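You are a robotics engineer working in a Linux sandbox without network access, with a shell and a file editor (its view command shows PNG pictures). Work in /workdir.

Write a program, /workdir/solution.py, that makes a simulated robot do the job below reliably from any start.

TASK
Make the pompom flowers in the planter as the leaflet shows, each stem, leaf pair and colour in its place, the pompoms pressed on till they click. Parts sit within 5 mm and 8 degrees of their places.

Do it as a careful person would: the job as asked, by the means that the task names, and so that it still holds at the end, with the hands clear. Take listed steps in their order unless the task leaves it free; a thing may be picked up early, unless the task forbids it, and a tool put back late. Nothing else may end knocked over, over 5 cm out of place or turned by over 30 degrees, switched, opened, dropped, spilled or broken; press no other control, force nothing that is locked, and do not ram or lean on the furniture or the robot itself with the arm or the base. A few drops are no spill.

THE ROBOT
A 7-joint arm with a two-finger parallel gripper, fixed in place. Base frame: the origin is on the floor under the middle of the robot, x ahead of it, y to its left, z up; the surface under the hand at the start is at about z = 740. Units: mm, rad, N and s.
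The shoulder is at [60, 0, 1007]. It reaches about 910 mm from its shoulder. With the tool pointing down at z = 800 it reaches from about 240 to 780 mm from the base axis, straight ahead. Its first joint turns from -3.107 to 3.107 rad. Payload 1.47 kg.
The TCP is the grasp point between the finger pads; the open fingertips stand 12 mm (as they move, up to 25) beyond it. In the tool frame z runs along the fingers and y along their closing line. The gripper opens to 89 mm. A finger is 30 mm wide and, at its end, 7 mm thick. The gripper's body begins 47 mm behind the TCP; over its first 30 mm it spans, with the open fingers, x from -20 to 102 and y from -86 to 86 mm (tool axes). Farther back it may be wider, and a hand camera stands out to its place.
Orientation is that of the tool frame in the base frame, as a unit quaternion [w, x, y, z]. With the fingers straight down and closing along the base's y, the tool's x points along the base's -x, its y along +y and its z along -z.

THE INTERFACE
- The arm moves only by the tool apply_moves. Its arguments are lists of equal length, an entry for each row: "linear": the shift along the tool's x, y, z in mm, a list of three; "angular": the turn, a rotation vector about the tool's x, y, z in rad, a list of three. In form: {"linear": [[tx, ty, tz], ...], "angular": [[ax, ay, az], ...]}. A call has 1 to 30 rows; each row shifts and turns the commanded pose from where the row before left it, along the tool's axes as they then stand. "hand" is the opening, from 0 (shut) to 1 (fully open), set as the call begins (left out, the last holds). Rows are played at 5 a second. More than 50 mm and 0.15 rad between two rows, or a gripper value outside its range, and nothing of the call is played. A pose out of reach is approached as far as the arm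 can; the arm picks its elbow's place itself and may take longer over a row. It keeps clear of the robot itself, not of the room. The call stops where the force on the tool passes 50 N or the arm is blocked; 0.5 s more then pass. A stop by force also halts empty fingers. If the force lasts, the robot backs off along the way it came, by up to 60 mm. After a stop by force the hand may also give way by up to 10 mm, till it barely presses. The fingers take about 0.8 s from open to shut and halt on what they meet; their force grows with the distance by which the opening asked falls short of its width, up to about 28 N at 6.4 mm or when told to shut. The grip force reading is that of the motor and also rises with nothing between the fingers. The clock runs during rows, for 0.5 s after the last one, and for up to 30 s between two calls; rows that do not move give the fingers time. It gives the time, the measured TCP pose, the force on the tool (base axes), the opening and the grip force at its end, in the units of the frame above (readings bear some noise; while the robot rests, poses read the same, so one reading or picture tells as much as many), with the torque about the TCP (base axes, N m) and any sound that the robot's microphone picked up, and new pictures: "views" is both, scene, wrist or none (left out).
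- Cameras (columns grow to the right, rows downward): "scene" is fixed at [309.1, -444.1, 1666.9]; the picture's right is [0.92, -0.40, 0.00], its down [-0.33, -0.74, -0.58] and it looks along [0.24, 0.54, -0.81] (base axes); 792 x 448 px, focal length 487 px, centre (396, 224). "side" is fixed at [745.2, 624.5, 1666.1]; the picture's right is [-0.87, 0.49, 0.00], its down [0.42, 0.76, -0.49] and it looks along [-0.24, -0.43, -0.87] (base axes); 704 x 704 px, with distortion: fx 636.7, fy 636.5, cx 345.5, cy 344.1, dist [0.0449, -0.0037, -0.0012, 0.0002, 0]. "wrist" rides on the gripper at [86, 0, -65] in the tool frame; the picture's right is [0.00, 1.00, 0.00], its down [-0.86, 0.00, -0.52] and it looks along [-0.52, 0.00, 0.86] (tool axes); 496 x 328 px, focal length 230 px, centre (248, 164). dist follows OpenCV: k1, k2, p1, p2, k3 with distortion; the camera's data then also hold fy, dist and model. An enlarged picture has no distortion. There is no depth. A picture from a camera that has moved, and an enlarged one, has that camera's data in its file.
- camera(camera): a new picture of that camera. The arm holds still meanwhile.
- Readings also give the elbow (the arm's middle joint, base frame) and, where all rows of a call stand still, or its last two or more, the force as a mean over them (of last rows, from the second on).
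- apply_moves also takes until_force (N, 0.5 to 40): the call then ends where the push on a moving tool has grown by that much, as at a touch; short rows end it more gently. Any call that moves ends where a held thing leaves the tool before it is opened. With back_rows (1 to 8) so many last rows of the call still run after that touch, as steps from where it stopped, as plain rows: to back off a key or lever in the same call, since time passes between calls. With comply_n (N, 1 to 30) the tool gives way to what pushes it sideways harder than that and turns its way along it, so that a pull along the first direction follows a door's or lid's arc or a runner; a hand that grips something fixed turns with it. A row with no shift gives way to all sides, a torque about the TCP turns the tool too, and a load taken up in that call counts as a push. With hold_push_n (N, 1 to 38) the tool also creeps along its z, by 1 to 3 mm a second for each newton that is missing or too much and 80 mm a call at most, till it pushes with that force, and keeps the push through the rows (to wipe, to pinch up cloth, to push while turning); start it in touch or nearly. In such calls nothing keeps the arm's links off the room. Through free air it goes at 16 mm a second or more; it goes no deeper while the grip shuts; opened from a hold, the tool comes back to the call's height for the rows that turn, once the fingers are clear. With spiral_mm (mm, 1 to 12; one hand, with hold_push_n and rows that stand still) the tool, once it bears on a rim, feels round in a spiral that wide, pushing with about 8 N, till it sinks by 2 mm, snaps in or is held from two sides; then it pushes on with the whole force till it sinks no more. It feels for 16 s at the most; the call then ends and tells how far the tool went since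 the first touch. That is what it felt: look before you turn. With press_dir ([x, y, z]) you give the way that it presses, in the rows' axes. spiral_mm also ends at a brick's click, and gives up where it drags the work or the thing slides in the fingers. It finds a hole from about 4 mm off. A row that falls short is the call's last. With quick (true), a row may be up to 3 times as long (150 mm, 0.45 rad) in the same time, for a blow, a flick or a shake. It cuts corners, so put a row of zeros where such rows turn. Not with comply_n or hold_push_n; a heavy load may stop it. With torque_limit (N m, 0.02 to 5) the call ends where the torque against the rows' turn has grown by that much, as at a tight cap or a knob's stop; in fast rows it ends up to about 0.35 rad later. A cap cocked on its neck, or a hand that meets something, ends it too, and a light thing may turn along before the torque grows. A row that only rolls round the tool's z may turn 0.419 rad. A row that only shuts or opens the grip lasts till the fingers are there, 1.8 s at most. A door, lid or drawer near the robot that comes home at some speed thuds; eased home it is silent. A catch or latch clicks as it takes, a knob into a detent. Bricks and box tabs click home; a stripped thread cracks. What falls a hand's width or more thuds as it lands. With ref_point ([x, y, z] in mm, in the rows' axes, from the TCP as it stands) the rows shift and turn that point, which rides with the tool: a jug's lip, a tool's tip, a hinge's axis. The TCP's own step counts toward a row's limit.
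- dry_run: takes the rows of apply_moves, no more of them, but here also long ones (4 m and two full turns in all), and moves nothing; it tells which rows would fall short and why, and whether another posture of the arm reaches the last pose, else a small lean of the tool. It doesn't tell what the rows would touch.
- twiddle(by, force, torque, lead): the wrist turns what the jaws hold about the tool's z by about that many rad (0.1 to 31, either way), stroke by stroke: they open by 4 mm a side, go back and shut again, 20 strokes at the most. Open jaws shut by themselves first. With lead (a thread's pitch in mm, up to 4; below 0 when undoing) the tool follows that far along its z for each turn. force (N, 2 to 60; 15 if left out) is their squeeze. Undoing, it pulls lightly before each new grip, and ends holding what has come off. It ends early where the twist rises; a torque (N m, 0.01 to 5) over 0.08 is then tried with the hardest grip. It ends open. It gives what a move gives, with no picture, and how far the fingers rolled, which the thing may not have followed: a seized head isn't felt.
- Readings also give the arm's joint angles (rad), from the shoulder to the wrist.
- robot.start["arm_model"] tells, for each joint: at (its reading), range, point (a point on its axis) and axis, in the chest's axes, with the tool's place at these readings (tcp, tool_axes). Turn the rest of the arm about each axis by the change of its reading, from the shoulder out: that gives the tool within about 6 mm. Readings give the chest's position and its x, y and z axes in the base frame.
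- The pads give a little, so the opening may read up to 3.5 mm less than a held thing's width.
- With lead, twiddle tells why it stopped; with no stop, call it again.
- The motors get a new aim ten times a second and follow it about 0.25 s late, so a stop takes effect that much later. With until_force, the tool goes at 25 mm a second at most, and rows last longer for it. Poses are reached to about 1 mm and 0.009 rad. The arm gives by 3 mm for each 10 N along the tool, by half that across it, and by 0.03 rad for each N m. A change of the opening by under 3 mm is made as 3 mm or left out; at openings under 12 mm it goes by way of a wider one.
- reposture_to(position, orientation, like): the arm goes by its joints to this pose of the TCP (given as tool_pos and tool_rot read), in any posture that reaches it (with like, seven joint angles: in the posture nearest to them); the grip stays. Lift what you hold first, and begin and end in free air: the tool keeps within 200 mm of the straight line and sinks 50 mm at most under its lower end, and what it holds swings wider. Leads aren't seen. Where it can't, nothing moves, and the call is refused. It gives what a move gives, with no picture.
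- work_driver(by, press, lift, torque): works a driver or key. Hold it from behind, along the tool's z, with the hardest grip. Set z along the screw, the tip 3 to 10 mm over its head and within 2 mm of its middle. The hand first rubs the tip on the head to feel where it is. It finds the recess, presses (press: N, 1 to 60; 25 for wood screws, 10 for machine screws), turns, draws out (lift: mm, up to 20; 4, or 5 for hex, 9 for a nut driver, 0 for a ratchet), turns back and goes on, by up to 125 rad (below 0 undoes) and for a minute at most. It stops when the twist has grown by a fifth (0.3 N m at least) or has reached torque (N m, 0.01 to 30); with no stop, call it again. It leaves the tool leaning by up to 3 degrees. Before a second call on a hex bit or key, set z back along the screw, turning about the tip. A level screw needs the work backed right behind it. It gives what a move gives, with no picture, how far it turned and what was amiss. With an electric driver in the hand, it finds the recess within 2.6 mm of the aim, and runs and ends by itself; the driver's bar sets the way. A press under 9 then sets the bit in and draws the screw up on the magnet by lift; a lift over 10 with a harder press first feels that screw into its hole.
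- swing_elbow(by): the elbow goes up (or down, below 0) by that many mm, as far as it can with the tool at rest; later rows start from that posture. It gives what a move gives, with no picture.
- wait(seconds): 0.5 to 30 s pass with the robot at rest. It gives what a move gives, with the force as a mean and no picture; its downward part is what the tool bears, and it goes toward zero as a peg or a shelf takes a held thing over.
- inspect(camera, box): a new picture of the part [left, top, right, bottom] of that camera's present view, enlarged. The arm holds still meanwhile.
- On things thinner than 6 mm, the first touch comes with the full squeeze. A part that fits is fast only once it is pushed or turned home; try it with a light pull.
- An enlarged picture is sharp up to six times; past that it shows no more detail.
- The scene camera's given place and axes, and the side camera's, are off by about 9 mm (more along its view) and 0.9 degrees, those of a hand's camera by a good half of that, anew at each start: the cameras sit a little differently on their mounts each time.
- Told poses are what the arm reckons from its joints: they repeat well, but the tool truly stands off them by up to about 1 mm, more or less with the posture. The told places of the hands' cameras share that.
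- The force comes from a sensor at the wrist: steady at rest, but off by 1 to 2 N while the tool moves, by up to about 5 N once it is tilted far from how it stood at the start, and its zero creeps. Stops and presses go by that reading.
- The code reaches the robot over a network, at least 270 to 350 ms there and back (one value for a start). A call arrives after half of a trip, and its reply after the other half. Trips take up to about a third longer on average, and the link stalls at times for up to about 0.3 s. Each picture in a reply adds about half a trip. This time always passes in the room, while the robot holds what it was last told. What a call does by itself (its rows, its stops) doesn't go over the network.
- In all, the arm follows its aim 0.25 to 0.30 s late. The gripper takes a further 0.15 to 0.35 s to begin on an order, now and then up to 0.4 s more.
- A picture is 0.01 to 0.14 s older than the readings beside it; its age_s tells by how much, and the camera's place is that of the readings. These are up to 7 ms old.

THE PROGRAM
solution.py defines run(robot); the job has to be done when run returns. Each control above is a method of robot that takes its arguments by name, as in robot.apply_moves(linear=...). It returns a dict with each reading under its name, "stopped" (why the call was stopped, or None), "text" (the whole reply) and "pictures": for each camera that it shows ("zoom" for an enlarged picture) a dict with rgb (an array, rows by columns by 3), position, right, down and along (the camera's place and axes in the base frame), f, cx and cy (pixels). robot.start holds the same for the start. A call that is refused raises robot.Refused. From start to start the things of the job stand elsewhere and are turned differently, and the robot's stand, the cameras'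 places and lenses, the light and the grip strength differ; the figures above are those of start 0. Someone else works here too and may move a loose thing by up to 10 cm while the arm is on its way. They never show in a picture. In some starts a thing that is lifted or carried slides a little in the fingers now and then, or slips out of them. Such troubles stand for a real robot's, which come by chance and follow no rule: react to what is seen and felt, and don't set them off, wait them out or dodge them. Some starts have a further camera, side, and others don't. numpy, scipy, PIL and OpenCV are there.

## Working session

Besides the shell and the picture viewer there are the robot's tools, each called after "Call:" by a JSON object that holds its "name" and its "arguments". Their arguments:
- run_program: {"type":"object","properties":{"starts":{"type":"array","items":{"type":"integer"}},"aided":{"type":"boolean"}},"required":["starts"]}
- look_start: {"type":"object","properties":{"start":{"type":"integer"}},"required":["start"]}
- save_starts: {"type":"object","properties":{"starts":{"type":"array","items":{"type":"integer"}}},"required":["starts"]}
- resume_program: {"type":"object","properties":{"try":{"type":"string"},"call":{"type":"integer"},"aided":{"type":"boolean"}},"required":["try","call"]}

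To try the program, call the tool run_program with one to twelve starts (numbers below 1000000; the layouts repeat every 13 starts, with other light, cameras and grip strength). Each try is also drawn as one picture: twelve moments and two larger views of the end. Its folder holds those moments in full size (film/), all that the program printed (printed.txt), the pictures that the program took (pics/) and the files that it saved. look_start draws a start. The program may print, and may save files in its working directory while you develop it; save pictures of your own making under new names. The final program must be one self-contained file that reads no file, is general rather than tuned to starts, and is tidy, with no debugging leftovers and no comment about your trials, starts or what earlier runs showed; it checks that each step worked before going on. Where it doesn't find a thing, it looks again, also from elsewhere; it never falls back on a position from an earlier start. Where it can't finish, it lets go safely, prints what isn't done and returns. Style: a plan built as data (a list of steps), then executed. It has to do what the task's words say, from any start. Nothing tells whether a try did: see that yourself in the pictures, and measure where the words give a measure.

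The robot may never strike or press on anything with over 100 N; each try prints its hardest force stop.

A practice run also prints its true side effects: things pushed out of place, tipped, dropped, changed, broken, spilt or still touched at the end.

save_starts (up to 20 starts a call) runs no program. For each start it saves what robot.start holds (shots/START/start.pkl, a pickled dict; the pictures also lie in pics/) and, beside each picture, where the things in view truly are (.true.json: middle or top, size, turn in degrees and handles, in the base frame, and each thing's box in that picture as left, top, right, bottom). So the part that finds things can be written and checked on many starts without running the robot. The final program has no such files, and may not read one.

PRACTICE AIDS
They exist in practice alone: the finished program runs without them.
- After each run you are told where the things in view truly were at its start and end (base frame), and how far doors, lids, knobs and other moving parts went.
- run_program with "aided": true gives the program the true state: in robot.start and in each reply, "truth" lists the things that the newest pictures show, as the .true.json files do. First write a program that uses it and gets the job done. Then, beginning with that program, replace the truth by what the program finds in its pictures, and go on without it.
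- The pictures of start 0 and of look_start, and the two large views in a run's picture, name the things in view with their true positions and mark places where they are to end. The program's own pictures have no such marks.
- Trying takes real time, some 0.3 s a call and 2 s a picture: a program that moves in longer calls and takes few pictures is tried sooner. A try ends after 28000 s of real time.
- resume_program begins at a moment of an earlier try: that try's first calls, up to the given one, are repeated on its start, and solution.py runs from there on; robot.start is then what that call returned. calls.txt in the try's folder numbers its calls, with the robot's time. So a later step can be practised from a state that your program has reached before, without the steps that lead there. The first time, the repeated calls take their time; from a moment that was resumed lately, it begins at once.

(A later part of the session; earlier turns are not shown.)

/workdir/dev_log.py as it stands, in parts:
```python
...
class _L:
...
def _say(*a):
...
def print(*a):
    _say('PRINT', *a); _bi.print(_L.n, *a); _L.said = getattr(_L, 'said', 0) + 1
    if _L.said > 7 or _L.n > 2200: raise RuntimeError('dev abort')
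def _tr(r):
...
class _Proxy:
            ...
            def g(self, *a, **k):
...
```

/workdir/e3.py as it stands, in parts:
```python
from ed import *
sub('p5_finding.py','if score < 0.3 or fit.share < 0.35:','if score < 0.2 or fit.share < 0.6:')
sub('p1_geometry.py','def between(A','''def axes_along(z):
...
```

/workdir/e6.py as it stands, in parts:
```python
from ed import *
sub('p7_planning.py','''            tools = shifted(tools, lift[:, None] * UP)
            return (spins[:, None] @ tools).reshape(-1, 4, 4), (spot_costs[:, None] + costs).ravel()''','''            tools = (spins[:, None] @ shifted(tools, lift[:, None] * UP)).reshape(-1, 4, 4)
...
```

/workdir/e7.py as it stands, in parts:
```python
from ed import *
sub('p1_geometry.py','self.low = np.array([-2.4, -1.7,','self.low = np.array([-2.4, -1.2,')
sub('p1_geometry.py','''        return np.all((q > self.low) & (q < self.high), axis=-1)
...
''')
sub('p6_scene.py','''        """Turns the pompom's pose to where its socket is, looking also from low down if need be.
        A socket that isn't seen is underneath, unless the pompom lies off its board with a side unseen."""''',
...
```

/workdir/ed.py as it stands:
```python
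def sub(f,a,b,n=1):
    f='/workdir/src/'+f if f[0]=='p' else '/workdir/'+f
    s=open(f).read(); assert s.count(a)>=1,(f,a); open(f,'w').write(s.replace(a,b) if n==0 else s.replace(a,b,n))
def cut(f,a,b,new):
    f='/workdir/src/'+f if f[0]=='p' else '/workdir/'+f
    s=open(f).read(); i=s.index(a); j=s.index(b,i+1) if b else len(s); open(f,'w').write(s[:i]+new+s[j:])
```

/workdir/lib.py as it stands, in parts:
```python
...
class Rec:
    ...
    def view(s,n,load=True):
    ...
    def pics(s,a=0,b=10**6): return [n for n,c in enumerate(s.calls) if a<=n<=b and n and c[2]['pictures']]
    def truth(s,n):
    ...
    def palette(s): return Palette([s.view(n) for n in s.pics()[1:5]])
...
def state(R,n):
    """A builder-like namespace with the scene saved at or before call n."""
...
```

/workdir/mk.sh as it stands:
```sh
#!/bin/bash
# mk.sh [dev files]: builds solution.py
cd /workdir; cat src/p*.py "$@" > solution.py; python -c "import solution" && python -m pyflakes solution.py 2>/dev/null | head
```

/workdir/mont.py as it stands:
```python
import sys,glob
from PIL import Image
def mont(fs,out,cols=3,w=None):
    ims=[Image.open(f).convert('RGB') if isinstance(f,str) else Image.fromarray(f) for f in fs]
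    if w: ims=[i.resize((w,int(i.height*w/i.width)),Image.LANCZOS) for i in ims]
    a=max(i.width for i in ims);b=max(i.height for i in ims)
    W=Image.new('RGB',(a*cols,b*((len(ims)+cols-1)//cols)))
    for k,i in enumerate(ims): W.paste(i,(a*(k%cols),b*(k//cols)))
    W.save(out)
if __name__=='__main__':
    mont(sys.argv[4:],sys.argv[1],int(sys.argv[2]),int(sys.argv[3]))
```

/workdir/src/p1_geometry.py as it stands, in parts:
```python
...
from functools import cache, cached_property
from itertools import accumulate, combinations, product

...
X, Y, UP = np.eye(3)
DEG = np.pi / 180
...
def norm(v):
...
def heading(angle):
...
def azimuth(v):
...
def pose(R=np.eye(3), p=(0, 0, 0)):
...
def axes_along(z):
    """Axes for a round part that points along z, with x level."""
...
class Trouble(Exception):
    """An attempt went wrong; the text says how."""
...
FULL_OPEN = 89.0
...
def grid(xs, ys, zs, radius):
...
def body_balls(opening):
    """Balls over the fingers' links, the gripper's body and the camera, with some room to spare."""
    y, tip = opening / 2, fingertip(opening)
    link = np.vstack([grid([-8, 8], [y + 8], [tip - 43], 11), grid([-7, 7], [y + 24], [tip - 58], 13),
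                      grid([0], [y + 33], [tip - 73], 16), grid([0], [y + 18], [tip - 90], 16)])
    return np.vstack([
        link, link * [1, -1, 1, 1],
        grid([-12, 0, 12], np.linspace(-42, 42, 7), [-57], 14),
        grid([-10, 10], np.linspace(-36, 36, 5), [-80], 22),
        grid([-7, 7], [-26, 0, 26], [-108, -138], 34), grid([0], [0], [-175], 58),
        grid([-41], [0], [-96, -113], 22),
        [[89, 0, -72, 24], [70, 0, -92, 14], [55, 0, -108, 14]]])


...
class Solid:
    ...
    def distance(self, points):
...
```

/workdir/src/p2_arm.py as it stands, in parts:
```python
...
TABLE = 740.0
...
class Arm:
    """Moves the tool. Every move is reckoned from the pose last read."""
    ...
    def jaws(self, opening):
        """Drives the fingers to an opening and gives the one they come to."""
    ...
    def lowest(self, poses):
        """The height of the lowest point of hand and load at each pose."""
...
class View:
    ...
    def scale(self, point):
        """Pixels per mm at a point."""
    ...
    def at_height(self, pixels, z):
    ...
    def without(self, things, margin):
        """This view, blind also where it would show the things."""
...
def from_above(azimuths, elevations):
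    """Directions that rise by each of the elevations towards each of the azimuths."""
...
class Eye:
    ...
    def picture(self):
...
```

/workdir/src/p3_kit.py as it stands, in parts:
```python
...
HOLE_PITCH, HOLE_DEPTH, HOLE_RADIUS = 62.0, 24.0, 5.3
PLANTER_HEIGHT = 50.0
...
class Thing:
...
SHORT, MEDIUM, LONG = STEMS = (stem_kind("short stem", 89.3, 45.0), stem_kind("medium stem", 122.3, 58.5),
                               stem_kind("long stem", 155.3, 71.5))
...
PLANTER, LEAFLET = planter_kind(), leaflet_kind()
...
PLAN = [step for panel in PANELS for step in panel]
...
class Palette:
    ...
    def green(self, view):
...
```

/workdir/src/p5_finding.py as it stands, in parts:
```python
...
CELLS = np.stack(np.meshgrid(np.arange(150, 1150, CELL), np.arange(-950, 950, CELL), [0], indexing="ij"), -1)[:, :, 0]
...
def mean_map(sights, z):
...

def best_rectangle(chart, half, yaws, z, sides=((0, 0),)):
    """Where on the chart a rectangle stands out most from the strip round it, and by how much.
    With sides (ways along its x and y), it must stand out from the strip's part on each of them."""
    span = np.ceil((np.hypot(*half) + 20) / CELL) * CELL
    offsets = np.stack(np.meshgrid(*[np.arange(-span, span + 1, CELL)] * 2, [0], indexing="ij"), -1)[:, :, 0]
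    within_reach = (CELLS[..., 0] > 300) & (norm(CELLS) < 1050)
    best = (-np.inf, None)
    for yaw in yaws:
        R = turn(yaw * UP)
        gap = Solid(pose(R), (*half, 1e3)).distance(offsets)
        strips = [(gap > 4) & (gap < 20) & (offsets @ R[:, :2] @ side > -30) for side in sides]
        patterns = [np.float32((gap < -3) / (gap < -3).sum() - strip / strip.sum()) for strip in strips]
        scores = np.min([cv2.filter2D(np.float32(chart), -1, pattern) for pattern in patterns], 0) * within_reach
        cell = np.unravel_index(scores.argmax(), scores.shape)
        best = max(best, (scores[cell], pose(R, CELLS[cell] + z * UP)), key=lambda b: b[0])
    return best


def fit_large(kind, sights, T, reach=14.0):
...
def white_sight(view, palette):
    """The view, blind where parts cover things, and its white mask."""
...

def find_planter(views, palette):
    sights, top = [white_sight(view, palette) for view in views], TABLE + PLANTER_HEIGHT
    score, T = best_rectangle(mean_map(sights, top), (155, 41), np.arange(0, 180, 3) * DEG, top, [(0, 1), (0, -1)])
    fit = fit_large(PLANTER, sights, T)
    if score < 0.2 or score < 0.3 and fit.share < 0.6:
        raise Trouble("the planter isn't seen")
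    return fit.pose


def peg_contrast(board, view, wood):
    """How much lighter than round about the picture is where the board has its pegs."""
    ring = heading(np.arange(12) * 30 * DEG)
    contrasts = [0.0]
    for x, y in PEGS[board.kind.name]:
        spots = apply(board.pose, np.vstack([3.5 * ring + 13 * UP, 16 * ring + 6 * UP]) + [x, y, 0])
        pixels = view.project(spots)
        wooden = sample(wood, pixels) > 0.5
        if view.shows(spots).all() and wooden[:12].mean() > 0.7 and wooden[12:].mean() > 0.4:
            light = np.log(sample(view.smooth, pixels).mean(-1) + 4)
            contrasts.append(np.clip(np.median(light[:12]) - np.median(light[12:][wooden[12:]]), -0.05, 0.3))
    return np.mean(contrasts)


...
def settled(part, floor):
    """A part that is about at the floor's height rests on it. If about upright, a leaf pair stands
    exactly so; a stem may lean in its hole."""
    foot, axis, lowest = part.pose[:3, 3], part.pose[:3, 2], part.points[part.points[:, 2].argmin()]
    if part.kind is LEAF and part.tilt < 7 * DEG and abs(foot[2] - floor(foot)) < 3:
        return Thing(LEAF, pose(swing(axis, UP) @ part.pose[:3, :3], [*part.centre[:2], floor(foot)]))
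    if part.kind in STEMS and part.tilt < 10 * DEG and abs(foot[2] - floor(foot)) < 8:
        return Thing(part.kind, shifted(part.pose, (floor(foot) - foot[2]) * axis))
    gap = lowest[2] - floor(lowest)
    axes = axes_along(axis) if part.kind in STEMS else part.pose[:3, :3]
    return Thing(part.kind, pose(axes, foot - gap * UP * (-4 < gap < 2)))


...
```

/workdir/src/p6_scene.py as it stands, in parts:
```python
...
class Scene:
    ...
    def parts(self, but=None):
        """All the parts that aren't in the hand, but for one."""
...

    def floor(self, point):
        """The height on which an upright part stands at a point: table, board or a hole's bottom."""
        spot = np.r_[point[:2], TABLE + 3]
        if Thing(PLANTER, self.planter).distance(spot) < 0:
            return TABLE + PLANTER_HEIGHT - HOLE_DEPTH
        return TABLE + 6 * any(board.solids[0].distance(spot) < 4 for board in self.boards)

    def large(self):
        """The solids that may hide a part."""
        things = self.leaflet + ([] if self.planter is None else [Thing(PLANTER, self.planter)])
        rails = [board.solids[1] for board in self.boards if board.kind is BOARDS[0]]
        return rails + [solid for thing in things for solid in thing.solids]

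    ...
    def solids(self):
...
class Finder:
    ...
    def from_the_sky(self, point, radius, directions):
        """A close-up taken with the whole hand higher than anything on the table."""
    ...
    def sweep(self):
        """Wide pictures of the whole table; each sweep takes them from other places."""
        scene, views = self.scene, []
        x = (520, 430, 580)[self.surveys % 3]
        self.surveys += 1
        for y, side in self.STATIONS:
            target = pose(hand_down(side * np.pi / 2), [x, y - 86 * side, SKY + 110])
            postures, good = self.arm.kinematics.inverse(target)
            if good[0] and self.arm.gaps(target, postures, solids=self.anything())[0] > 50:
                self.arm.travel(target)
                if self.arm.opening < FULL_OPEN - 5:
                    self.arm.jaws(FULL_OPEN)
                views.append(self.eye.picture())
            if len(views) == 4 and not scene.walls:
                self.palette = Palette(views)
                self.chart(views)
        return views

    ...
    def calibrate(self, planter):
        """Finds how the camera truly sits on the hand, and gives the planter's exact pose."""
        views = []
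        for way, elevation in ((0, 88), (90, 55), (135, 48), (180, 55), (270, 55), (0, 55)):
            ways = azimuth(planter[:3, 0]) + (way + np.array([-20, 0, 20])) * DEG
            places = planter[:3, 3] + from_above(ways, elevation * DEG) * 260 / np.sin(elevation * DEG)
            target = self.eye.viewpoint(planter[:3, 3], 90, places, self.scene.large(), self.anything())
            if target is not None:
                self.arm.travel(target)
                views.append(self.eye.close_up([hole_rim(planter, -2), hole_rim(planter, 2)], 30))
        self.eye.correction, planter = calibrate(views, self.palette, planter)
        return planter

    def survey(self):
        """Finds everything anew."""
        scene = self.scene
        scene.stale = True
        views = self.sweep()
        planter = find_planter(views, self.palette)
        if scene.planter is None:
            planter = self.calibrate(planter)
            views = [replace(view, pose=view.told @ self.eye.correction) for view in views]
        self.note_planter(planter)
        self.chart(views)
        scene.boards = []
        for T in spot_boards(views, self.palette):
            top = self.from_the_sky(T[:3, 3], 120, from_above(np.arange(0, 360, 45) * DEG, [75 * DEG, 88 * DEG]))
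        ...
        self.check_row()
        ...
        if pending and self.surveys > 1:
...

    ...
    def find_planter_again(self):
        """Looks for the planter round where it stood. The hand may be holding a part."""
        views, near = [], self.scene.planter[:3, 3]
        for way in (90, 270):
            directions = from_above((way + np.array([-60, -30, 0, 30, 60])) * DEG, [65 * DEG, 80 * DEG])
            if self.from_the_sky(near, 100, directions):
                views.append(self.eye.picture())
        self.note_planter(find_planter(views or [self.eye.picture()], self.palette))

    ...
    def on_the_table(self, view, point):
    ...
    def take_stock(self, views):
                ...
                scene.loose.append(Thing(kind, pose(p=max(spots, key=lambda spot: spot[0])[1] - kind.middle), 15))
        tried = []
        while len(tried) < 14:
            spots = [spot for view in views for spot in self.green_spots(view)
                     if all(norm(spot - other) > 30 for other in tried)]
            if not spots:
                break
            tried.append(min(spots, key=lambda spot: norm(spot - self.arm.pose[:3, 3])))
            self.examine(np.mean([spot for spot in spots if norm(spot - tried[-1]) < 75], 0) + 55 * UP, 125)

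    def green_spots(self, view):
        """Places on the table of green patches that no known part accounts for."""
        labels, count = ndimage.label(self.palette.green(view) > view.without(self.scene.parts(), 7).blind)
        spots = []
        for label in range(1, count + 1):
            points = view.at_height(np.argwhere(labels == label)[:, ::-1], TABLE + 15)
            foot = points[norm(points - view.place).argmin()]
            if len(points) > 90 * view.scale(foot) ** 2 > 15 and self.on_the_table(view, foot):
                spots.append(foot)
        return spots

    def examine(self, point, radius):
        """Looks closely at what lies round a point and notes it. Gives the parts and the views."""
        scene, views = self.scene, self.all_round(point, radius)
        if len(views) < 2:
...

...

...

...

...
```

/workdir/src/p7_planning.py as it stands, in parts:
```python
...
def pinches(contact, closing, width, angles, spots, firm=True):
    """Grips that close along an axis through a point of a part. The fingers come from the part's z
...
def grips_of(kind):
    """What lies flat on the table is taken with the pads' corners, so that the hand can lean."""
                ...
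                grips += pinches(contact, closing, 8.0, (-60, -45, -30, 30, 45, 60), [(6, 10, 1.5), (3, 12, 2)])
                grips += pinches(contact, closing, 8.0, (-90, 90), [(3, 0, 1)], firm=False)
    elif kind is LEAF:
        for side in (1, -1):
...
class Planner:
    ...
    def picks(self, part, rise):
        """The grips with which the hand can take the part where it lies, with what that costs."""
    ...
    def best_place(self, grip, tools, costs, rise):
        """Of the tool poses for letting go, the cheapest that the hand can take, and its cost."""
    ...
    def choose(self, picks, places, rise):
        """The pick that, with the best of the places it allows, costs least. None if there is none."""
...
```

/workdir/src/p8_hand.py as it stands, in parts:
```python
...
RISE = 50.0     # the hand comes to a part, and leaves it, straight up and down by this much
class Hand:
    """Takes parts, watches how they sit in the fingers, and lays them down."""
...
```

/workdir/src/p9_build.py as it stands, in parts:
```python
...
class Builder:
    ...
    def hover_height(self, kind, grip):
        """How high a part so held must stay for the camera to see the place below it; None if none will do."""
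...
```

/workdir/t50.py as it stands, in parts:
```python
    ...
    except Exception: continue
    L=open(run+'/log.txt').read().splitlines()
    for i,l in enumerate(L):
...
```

```bash
cd /workdir && cat > e8.py <<'EOF'
from ed import *
# planter search
sub('p5_finding.py','def best_rectangle(chart, half, yaws, z, sides=((0, 0),)):','def best_rectangle(chart, half, yaws, z, sides=((0, 0),), where=True):')
sub('p5_finding.py','within_reach = (CELLS[..., 0] > 300) & (norm(CELLS) < 1050)','within_reach = (CELLS[..., 0] > 300) & (norm(CELLS) < 1050) & where')
cut('p5_finding.py','def find_planter(','def peg_contrast(','''def find_planter(views, palette, walls, last=None):
    """The planter's pose: where a white rectangle stands out, or about where it last stood."""
    sights, top = [white_sight(view, palette) for view in views], TABLE + PLANTER_HEIGHT
    in_the_room = np.all([wall.distance(CELLS + top * UP) > 60 for wall in walls], axis=0)
    score, T = best_rectangle(mean_map(sights, top), (155, 41), np.arange(0, 180, 3) * DEG, top, [(0, 1), (0, -1)],
                              in_the_room)
    fit = fit_large(PLANTER, sights, T)
    fits = [fit] * (score > 0.2 and fit.share > (0.3 if score > 0.3 else 0.6))
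    if last is not None and (fit := fit_large(PLANTER, sights, last)).share > 0.45:
        fits.append(fit)
    if not fits:
        raise Trouble("the planter isn't seen")
    return max(fits, key=lambda fit: fit.quality).pose


''')
sub('p6_scene.py','planter = find_planter(views, self.palette)','planter = find_planter(views, self.palette, scene.walls, scene.planter)')
sub('p6_scene.py','''        views, near = [], self.scene.planter[:3, 3]
''','''        scene, views = self.scene, []
''')
sub('p6_scene.py','if self.from_the_sky(near, 100, directions):','if self.from_the_sky(scene.planter[:3, 3], 100, directions):')
sub('p6_scene.py','find_planter(views or [self.eye.picture()], self.palette))','find_planter(views or [self.eye.picture()], self.palette, scene.walls, scene.planter))')
# calibration
sub('p6_scene.py','''        for way, elevation in ((0, 88), (90, 55), (135, 48), (180, 55), (270, 55), (0, 55)):
            ways = azimuth(planter[:3, 0]) + (way + np.array([-20, 0, 20])) * DEG
            places = planter[:3, 3] + from_above(ways, elevation * DEG) * 260 / np.sin(elevation * DEG)
''','''        for way, (elevation, height) in zip(range(0, 360, 45), cycle([(55 * DEG, 260), (70 * DEG, 400)])):
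            ways = azimuth(planter[:3, 0]) + (way + np.array([-15, 0, 15])) * DEG
            places = planter[:3, 3] + from_above(ways, elevation) * height / np.sin(elevation)
''')
sub('p1_geometry.py','combinations, product','combinations, cycle, product')
# lying things
cut('p6_scene.py','''        tried = []
        while len(tried) < 14:''','    def examine(','''        tried = []
        for end in (0, 1):
            for _ in range(10):
                spots = [patch[end] for view in views for patch in self.green_patches(view)]
                spots = [spot for spot in spots if all(norm(spot - other) > 30 for other in tried)]
                if not spots:
                    break
                tried.append(min(spots, key=lambda spot: norm(spot - self.arm.pose[:3, 3])))
                self.examine(np.mean([spot for spot in spots if norm(spot - tried[-1]) < 75], 0) + 55 * UP, 125)

    def green_patches(self, view):
        """For each green patch that no known part accounts for, its place on the table if it stands
        and if it lies."""
        labels, count = ndimage.label(self.palette.green(view) > view.without(self.scene.parts(), 7).blind)
        patches = []
        for label in range(1, count + 1):
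            points = view.at_height(np.argwhere(labels == label)[:, ::-1], TABLE + 15)
            foot = points[norm(points - view.place).argmin()]
            if len(points) > 90 * view.scale(foot) ** 2 > 15 and self.on_the_table(view, foot):
                patches.append((foot, points.mean(0)))
        return patches

''')
cut('p6_scene.py','    def floor(self, point):','    def large(','''    def floor(self, points):
        """The height on which an upright part stands at each point: table, board or a hole's bottom."""
        spots = points * [1, 1, 0] + (TABLE + 3) * UP
        on_a_board = np.any([board.solids[0].distance(spots) < 2 for board in self.boards], axis=0)
        in_the_planter = Thing(PLANTER, self.planter).distance(spots) < -20
        return TABLE + np.where(in_the_planter, PLANTER_HEIGHT - HOLE_DEPTH, 6 * on_a_board)

''')
sub('p5_finding.py','''    foot, axis, lowest = part.pose[:3, 3], part.pose[:3, 2], part.points[part.points[:, 2].argmin()]
''','''    foot, axis = part.pose[:3, 3], part.pose[:3, 2]
''')
sub('p5_finding.py','''    gap = lowest[2] - floor(lowest)
    axes = axes_along(axis) if part.kind in STEMS else part.pose[:3, :3]
    return Thing(part.kind, pose(axes, foot - gap * UP * (-4 < gap < 2)))''','''    gap = (part.points[:, 2] - floor(part.points)).min()
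    axes = axes_along(axis) if part.kind in STEMS else part.pose[:3, :3]
    return Thing(part.kind, pose(axes, foot - gap * UP * (-4 < gap < (5 if part.kind in STEMS else 2))))''')
# links
sub('p1_geometry.py','''grid([-8, 8], [y + 8], [tip - 43], 11), grid([-7, 7], [y + 24], [tip - 58], 13),
                      grid([0], [y + 33], [tip - 73], 16), grid([0], [y + 18], [tip - 90], 16)])''','''grid([-8, 8], [y + 9], [tip - 44], 13), grid([-7, 7], [y + 25], [tip - 59], 15),
                      grid([-5, 5], [y + 34], [tip - 73], 18), grid([0], [y + 18], [tip - 90], 18)])''')
# stem grips
sub('p7_planning.py','''                grips += pinches(contact, closing, 8.0, (-90, 90), [(3, 0, 1)], firm=False)
''','''        for closing, height in product(heading(np.arange(0, 360, 20) * DEG), np.linspace(5, kind.length - 18, 7)):
            width = 9.8 if height < kind.shoulder + 12 else 8.0
            grips += pinches(height * UP, closing, width, (-90, 90), [(3, 0, 1)], firm=False)
            grips += pinches(height * UP, closing, width, (-120, -60, 60, 120), [(3, 12, 1.5)], firm=False)
''')
EOF
python e8.py; cat > dev_stress.py <<'EOF'


# ================= development: opens the fingers on the way, to practise picking things up again
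class _S:
    rng = None; budget = None; drops = Counter()
    P = {'stem': 0.6, 'pair': 0.3, 'pompom': 0.3}
_take = Hand.take
def _tk(self, part, grip):
    if _S.rng is None: _S.rng = np.random.default_rng(int(abs(self.eye.correction[0, 3]) * 1e6))
    what = part.kind.name.split()[1]
    _S.budget = None
    _take(self, part, grip)
    if _S.rng.random() < _S.P[what] and part.tilt < 0.2 and _S.drops[what] < {'stem': 3}.get(what, 1): _S.budget = _S.rng.uniform(30, 600); _S.what = what
Hand.take = _tk
_play = Arm.play
def _pl(self, path, **o):
    if len(self.load) and _S.budget is not None and o.get('until_force', 12) == 12:
        way = np.cumsum(norm(np.diff(path[:, :3, 3], axis=0, prepend=self.pose[None, :3, 3])))
        k = int(np.searchsorted(way, _S.budget)); _S.budget -= way[-1]
        if k < len(path):
            _S.budget = None; _S.drops[_S.what] += 1
            if k > 2: _play(self, path[:k - 2], **o)
            _play(self, path[max(0, k - 2):k + 1], hand=min(1, (self.opening + 12) / FULL_OPEN))
            _say('DROPPED', _S.what, self.pose[:3, 3]); _L.said = getattr(_L, 'said', 0) - 1
            self.jaws(0)
            return {'stopped': 'dropped on purpose'}
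    return _play(self, path, **o)
Arm.play = _pl
EOF
sed -i 's/_L.said > 7 or _L.n > 2200/_L.said > 7 or _L.n > 2600/' dev_log.py; ./mk.sh dev_log.py dev_stress.py; cat > t51.py <<'EOF'
exec(open('lib.py').read())
for run in sorted(glob.glob('runs/023*')):
    R=Rec(run);pal=R.palette();b=state(R,286)
    W=[n for n in R.pics(3,17) if R.calls[n][0]=='camera'];V=[R.view(n) for n in W]
    t=[t for t in R.truth(0) if 'planter' in t['name']][0]
    print(run[-3:],find_planter(V,pal,b.scene.walls)[:3,3]-t['centre'],find_planter(V,pal,[],b.scene.planter)[:3,3]-t['centre'],b.scene.floor(np.array([500.,0,750])),b.scene.floor(b.scene.boards[0].pose[None,:3,3]))
R=Rec('023_start115');pal=R.palette();b=state(R,286)
W=[n for n in R.pics(286,297) if R.calls[n][0]=='camera'];V=[R.view(n) for n in W];print(find_planter(V,pal,b.scene.walls,b.scene.planter)[:3,3],b.scene.planter[:3,3]);print(find_planter(V,pal,b.scene.walls)[:3,3])
t=time.time();print(len(grips_of(LONG)),time.time()-t)
for p in b.scene.loose[:1]+[Thing(LONG,pose(axes_along(X),[350,-300,745]))]:
    t=time.time();P=b.planner.picks(p,50);print(p.kind.name,len(P),sum(g.firm for g in P),time.time()-t)
EOF
python t51.py 2>&1 | tail -22 | cut -c1-200
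```

```text
Traceback (most recent call last):
  File "/workdir/t51.py", line 6, in <module>
    print(run[-3:],find_planter(V,pal,b.scene.walls)[:3,3]-t['centre'],find_planter(V,pal,[],b.scene.planter)[:3,3]-t['centre'],b.scene.floor(np.array([500.,0,750])),b.scene.floor(b.scene.boards[0].po
                   ~~~~~~~~~~~~^^^^^^^^^^^^^^^^^^^^^
  File "/workdir/src/p5_finding.py", line 57, in find_planter
    fits = [fit] * (score > 0.2 and fit.share > (0.3 if score > 0.3 else 0.6))
           ~~~~~~^~~~~~~~~~~~~~~~~~~~~~~~~~~~~~~~~~~~~~~~~~~~~~~~~~~~~~~~~~~~~
TypeError: can't multiply sequence by non-int of type 'numpy.bool'
```

```bash
cd /workdir && python - <<'EOF'
from ed import *
sub('p5_finding.py','fits = [fit] * (score > 0.2 and fit.share > (0.3 if score > 0.3 else 0.6))','fits = [fit] if score > 0.2 and fit.share > (0.3 if score > 0.3 else 0.6) else []')
EOF
python t51.py 2>&1 | tail -22 | cut -c1-200; cat > t52.py <<'EOF'
exec(open('lib.py').read())
import re
for run in sorted(glob.glob('runs/023*'))[int(sys.argv[1])::2]:
    R=Rec(run); out=[]
    for l in open(run+'/log.txt'):
        m=re.match(r'\s*(\d+)\s+\d+ == advance (\w+ \w+)@(-?\d)',l)
        if not m: continue
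        step=next(s for s in PLAN if s.kind.name==m[2] and s.hole==int(m[3])); n=int(m[1])
        b=state(R,n)
        if step in b.scene.planted: continue
        later=[k for k in R.states if k>n]
        parts=[p for p in b.scene.loose if p.kind is step.kind and p.tilt<0.1]
        if not parts: continue
        part=min(parts,key=b.finder.handiness)
        picks=b.planner.picks(part,RISE)
        fit=[replace(g,cost=g.cost+h/60) for g in picks if g.firm and (h:=b.hover_height(step.kind,g))]
        g=b.planner.choose(fit,b.places(step),step.stroke+40)
        out.append(m[2][0]+m[2].split()[1][0]+':'+('NONE' if g is None else '%.1f'%(g.cost+b.planner.best_place(g,*b.places(step)(g),step.stroke+40)[0])))
    print(run[-3:],*out,flush=True)
EOF
(python t52.py 0 > v/0.txt 2>&1 & python t52.py 1 > v/1.txt 2>&1; wait); cat v/0.txt v/1.txt | cut -c1-250
```

```text
105 [-0.89 -0.85 25.  ] [-0.88 -0.87 25.06] 740.0 [746.]
106 [ 0.55  1.09 25.  ] [ 0.55  1.09 25.  ] 740.0 [746.]
107 [-0.02  0.8  25.  ] [-0.02  0.8  25.  ] 740.0 [746.]
108 [ 0.32 -1.16 25.  ] [ 0.32 -1.16 24.97] 740.0 [746.]
109 [-0.99 -1.06 24.99] [-0.99 -1.06 24.99] 740.0 [746.]
110 [ 0.4  0.4 25. ] [ 0.4  0.4 25. ] 740.0 [746.]
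111 [ 0.01  0.72 25.  ] [ 0.01  0.72 24.97] 740.0 [746.]
112 [ 0.09  1.56 25.  ] [ 0.09  1.56 24.99] 740.0 [746.]
113 [-1.04  0.84 25.  ] [-1.04  0.84 25.  ] 740.0 [746.]
114 [-0.4  -0.14 25.  ] [-0.38 -0.14 24.94] 740.0 [746.]
115 [-0.24 -1.13 25.  ] [-0.28 -1.15 25.  ] 740.0 [746.]
116 [-0.66 -0.78 25.  ] [-0.45 -0.82 25.6 ] 740.0 [746.]
[565.65  16.65 790.  ] [564.67  16.82 790.  ]
[565.65  16.65 790.  ]
3744 0.10734152793884277
blue pompom 312 312 1.1489124298095703
long stem 37 3 0.20807218551635742
105 ss:2.0 ms:2.0 ms:2.0 ls:2.0 ls:2.3 lp:1.6 lp:1.6 lp:3.8 bp:1.0 yp:1.0 yp:1.0 op:1.0 pp:1.6 rp:1.0
107 ss:2.0 ms:2.0 ms:2.0 ls:2.0 ls:2.3 lp:1.4 lp:1.7 lp:NONE lp:4.1 lp:6.6 bp:1.0 yp:1.0 op:1.0 pp:1.0 rp:1.0
109 ss:2.0 ms:2.0 ms:2.0 ls:2.0 ls:2.9 lp:NONE lp:1.7 lp:1.5 lp:4.8 bp:1.0 yp:1.0 op:1.6 pp:1.0 rp:1.0
111 ss:2.0 ms:2.0 ms:2.0 ls:2.0 ls:2.3 lp:NONE lp:1.4 lp:1.5 lp:3.9 lp:NONE bp:3.5 bp:0.7 yp:1.0 op:0.7 pp:1.0 rp:1.0
113 ss:2.0 ms:2.0 ms:2.0 ls:2.0 ls:2.0 lp:1.4 lp:4.6 lp:4.7 lp:5.0 bp:1.0 yp:1.0 op:1.0 pp:0.7 rp:2.4
115 ss:2.0 ms:2.0 ms:2.0 ls:2.0 ls:2.3
106 ss:2.0 ms:2.0 ms:2.0 ls:2.0 ls:2.3 lp:1.7 lp:1.4 lp:6.3 lp:4.4 bp:1.0 yp:1.0 op:1.0 op:1.0 pp:1.0 rp:1.0
108 ss:2.0 ms:2.0 ms:2.0 ls:2.0 ls:2.0 lp:1.7 lp:3.8 lp:6.0 bp:1.0 yp:1.0 op:1.6 pp:1.0 rp:1.3
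110 ss:2.0 ms:2.0 ms:2.0 ls:2.0 ls:2.3 lp:NONE lp:NONE lp:4.0 lp:4.9 bp:1.0 yp:1.0 op:0.7 pp:0.7 pp:1.0 pp:0.7 rp:1.0
112 ss:2.0 ms:2.0 ms:2.0 ls:2.0 ls:2.3 lp:1.7 lp:1.4 lp:5.4 lp:4.4 bp:0.7 op:0.7 op:0.7 pp:1.0 rp:0.7 rp:0.7
114 ss:2.0 ms:2.0 ms:2.0 ls:2.0 ls:2.3 lp:2.0 lp:1.7 lp:6.2 lp:4.2 bp:1.0 yp:1.0 op:1.0 pp:1.0 rp:0.7
116 ss:2.0 ms:2.0 ms:2.0 ls:2.0 ls:2.0 lp:1.8 lp:1.6 lp:5.6 lp:4.1 bp:1.0 yp:1.0 op:1.2 pp:1.0 rp:1.5
```

```bash
cd /workdir && ./mk.sh dev_log.py dev_stress.py
```

```text
(no output)
```

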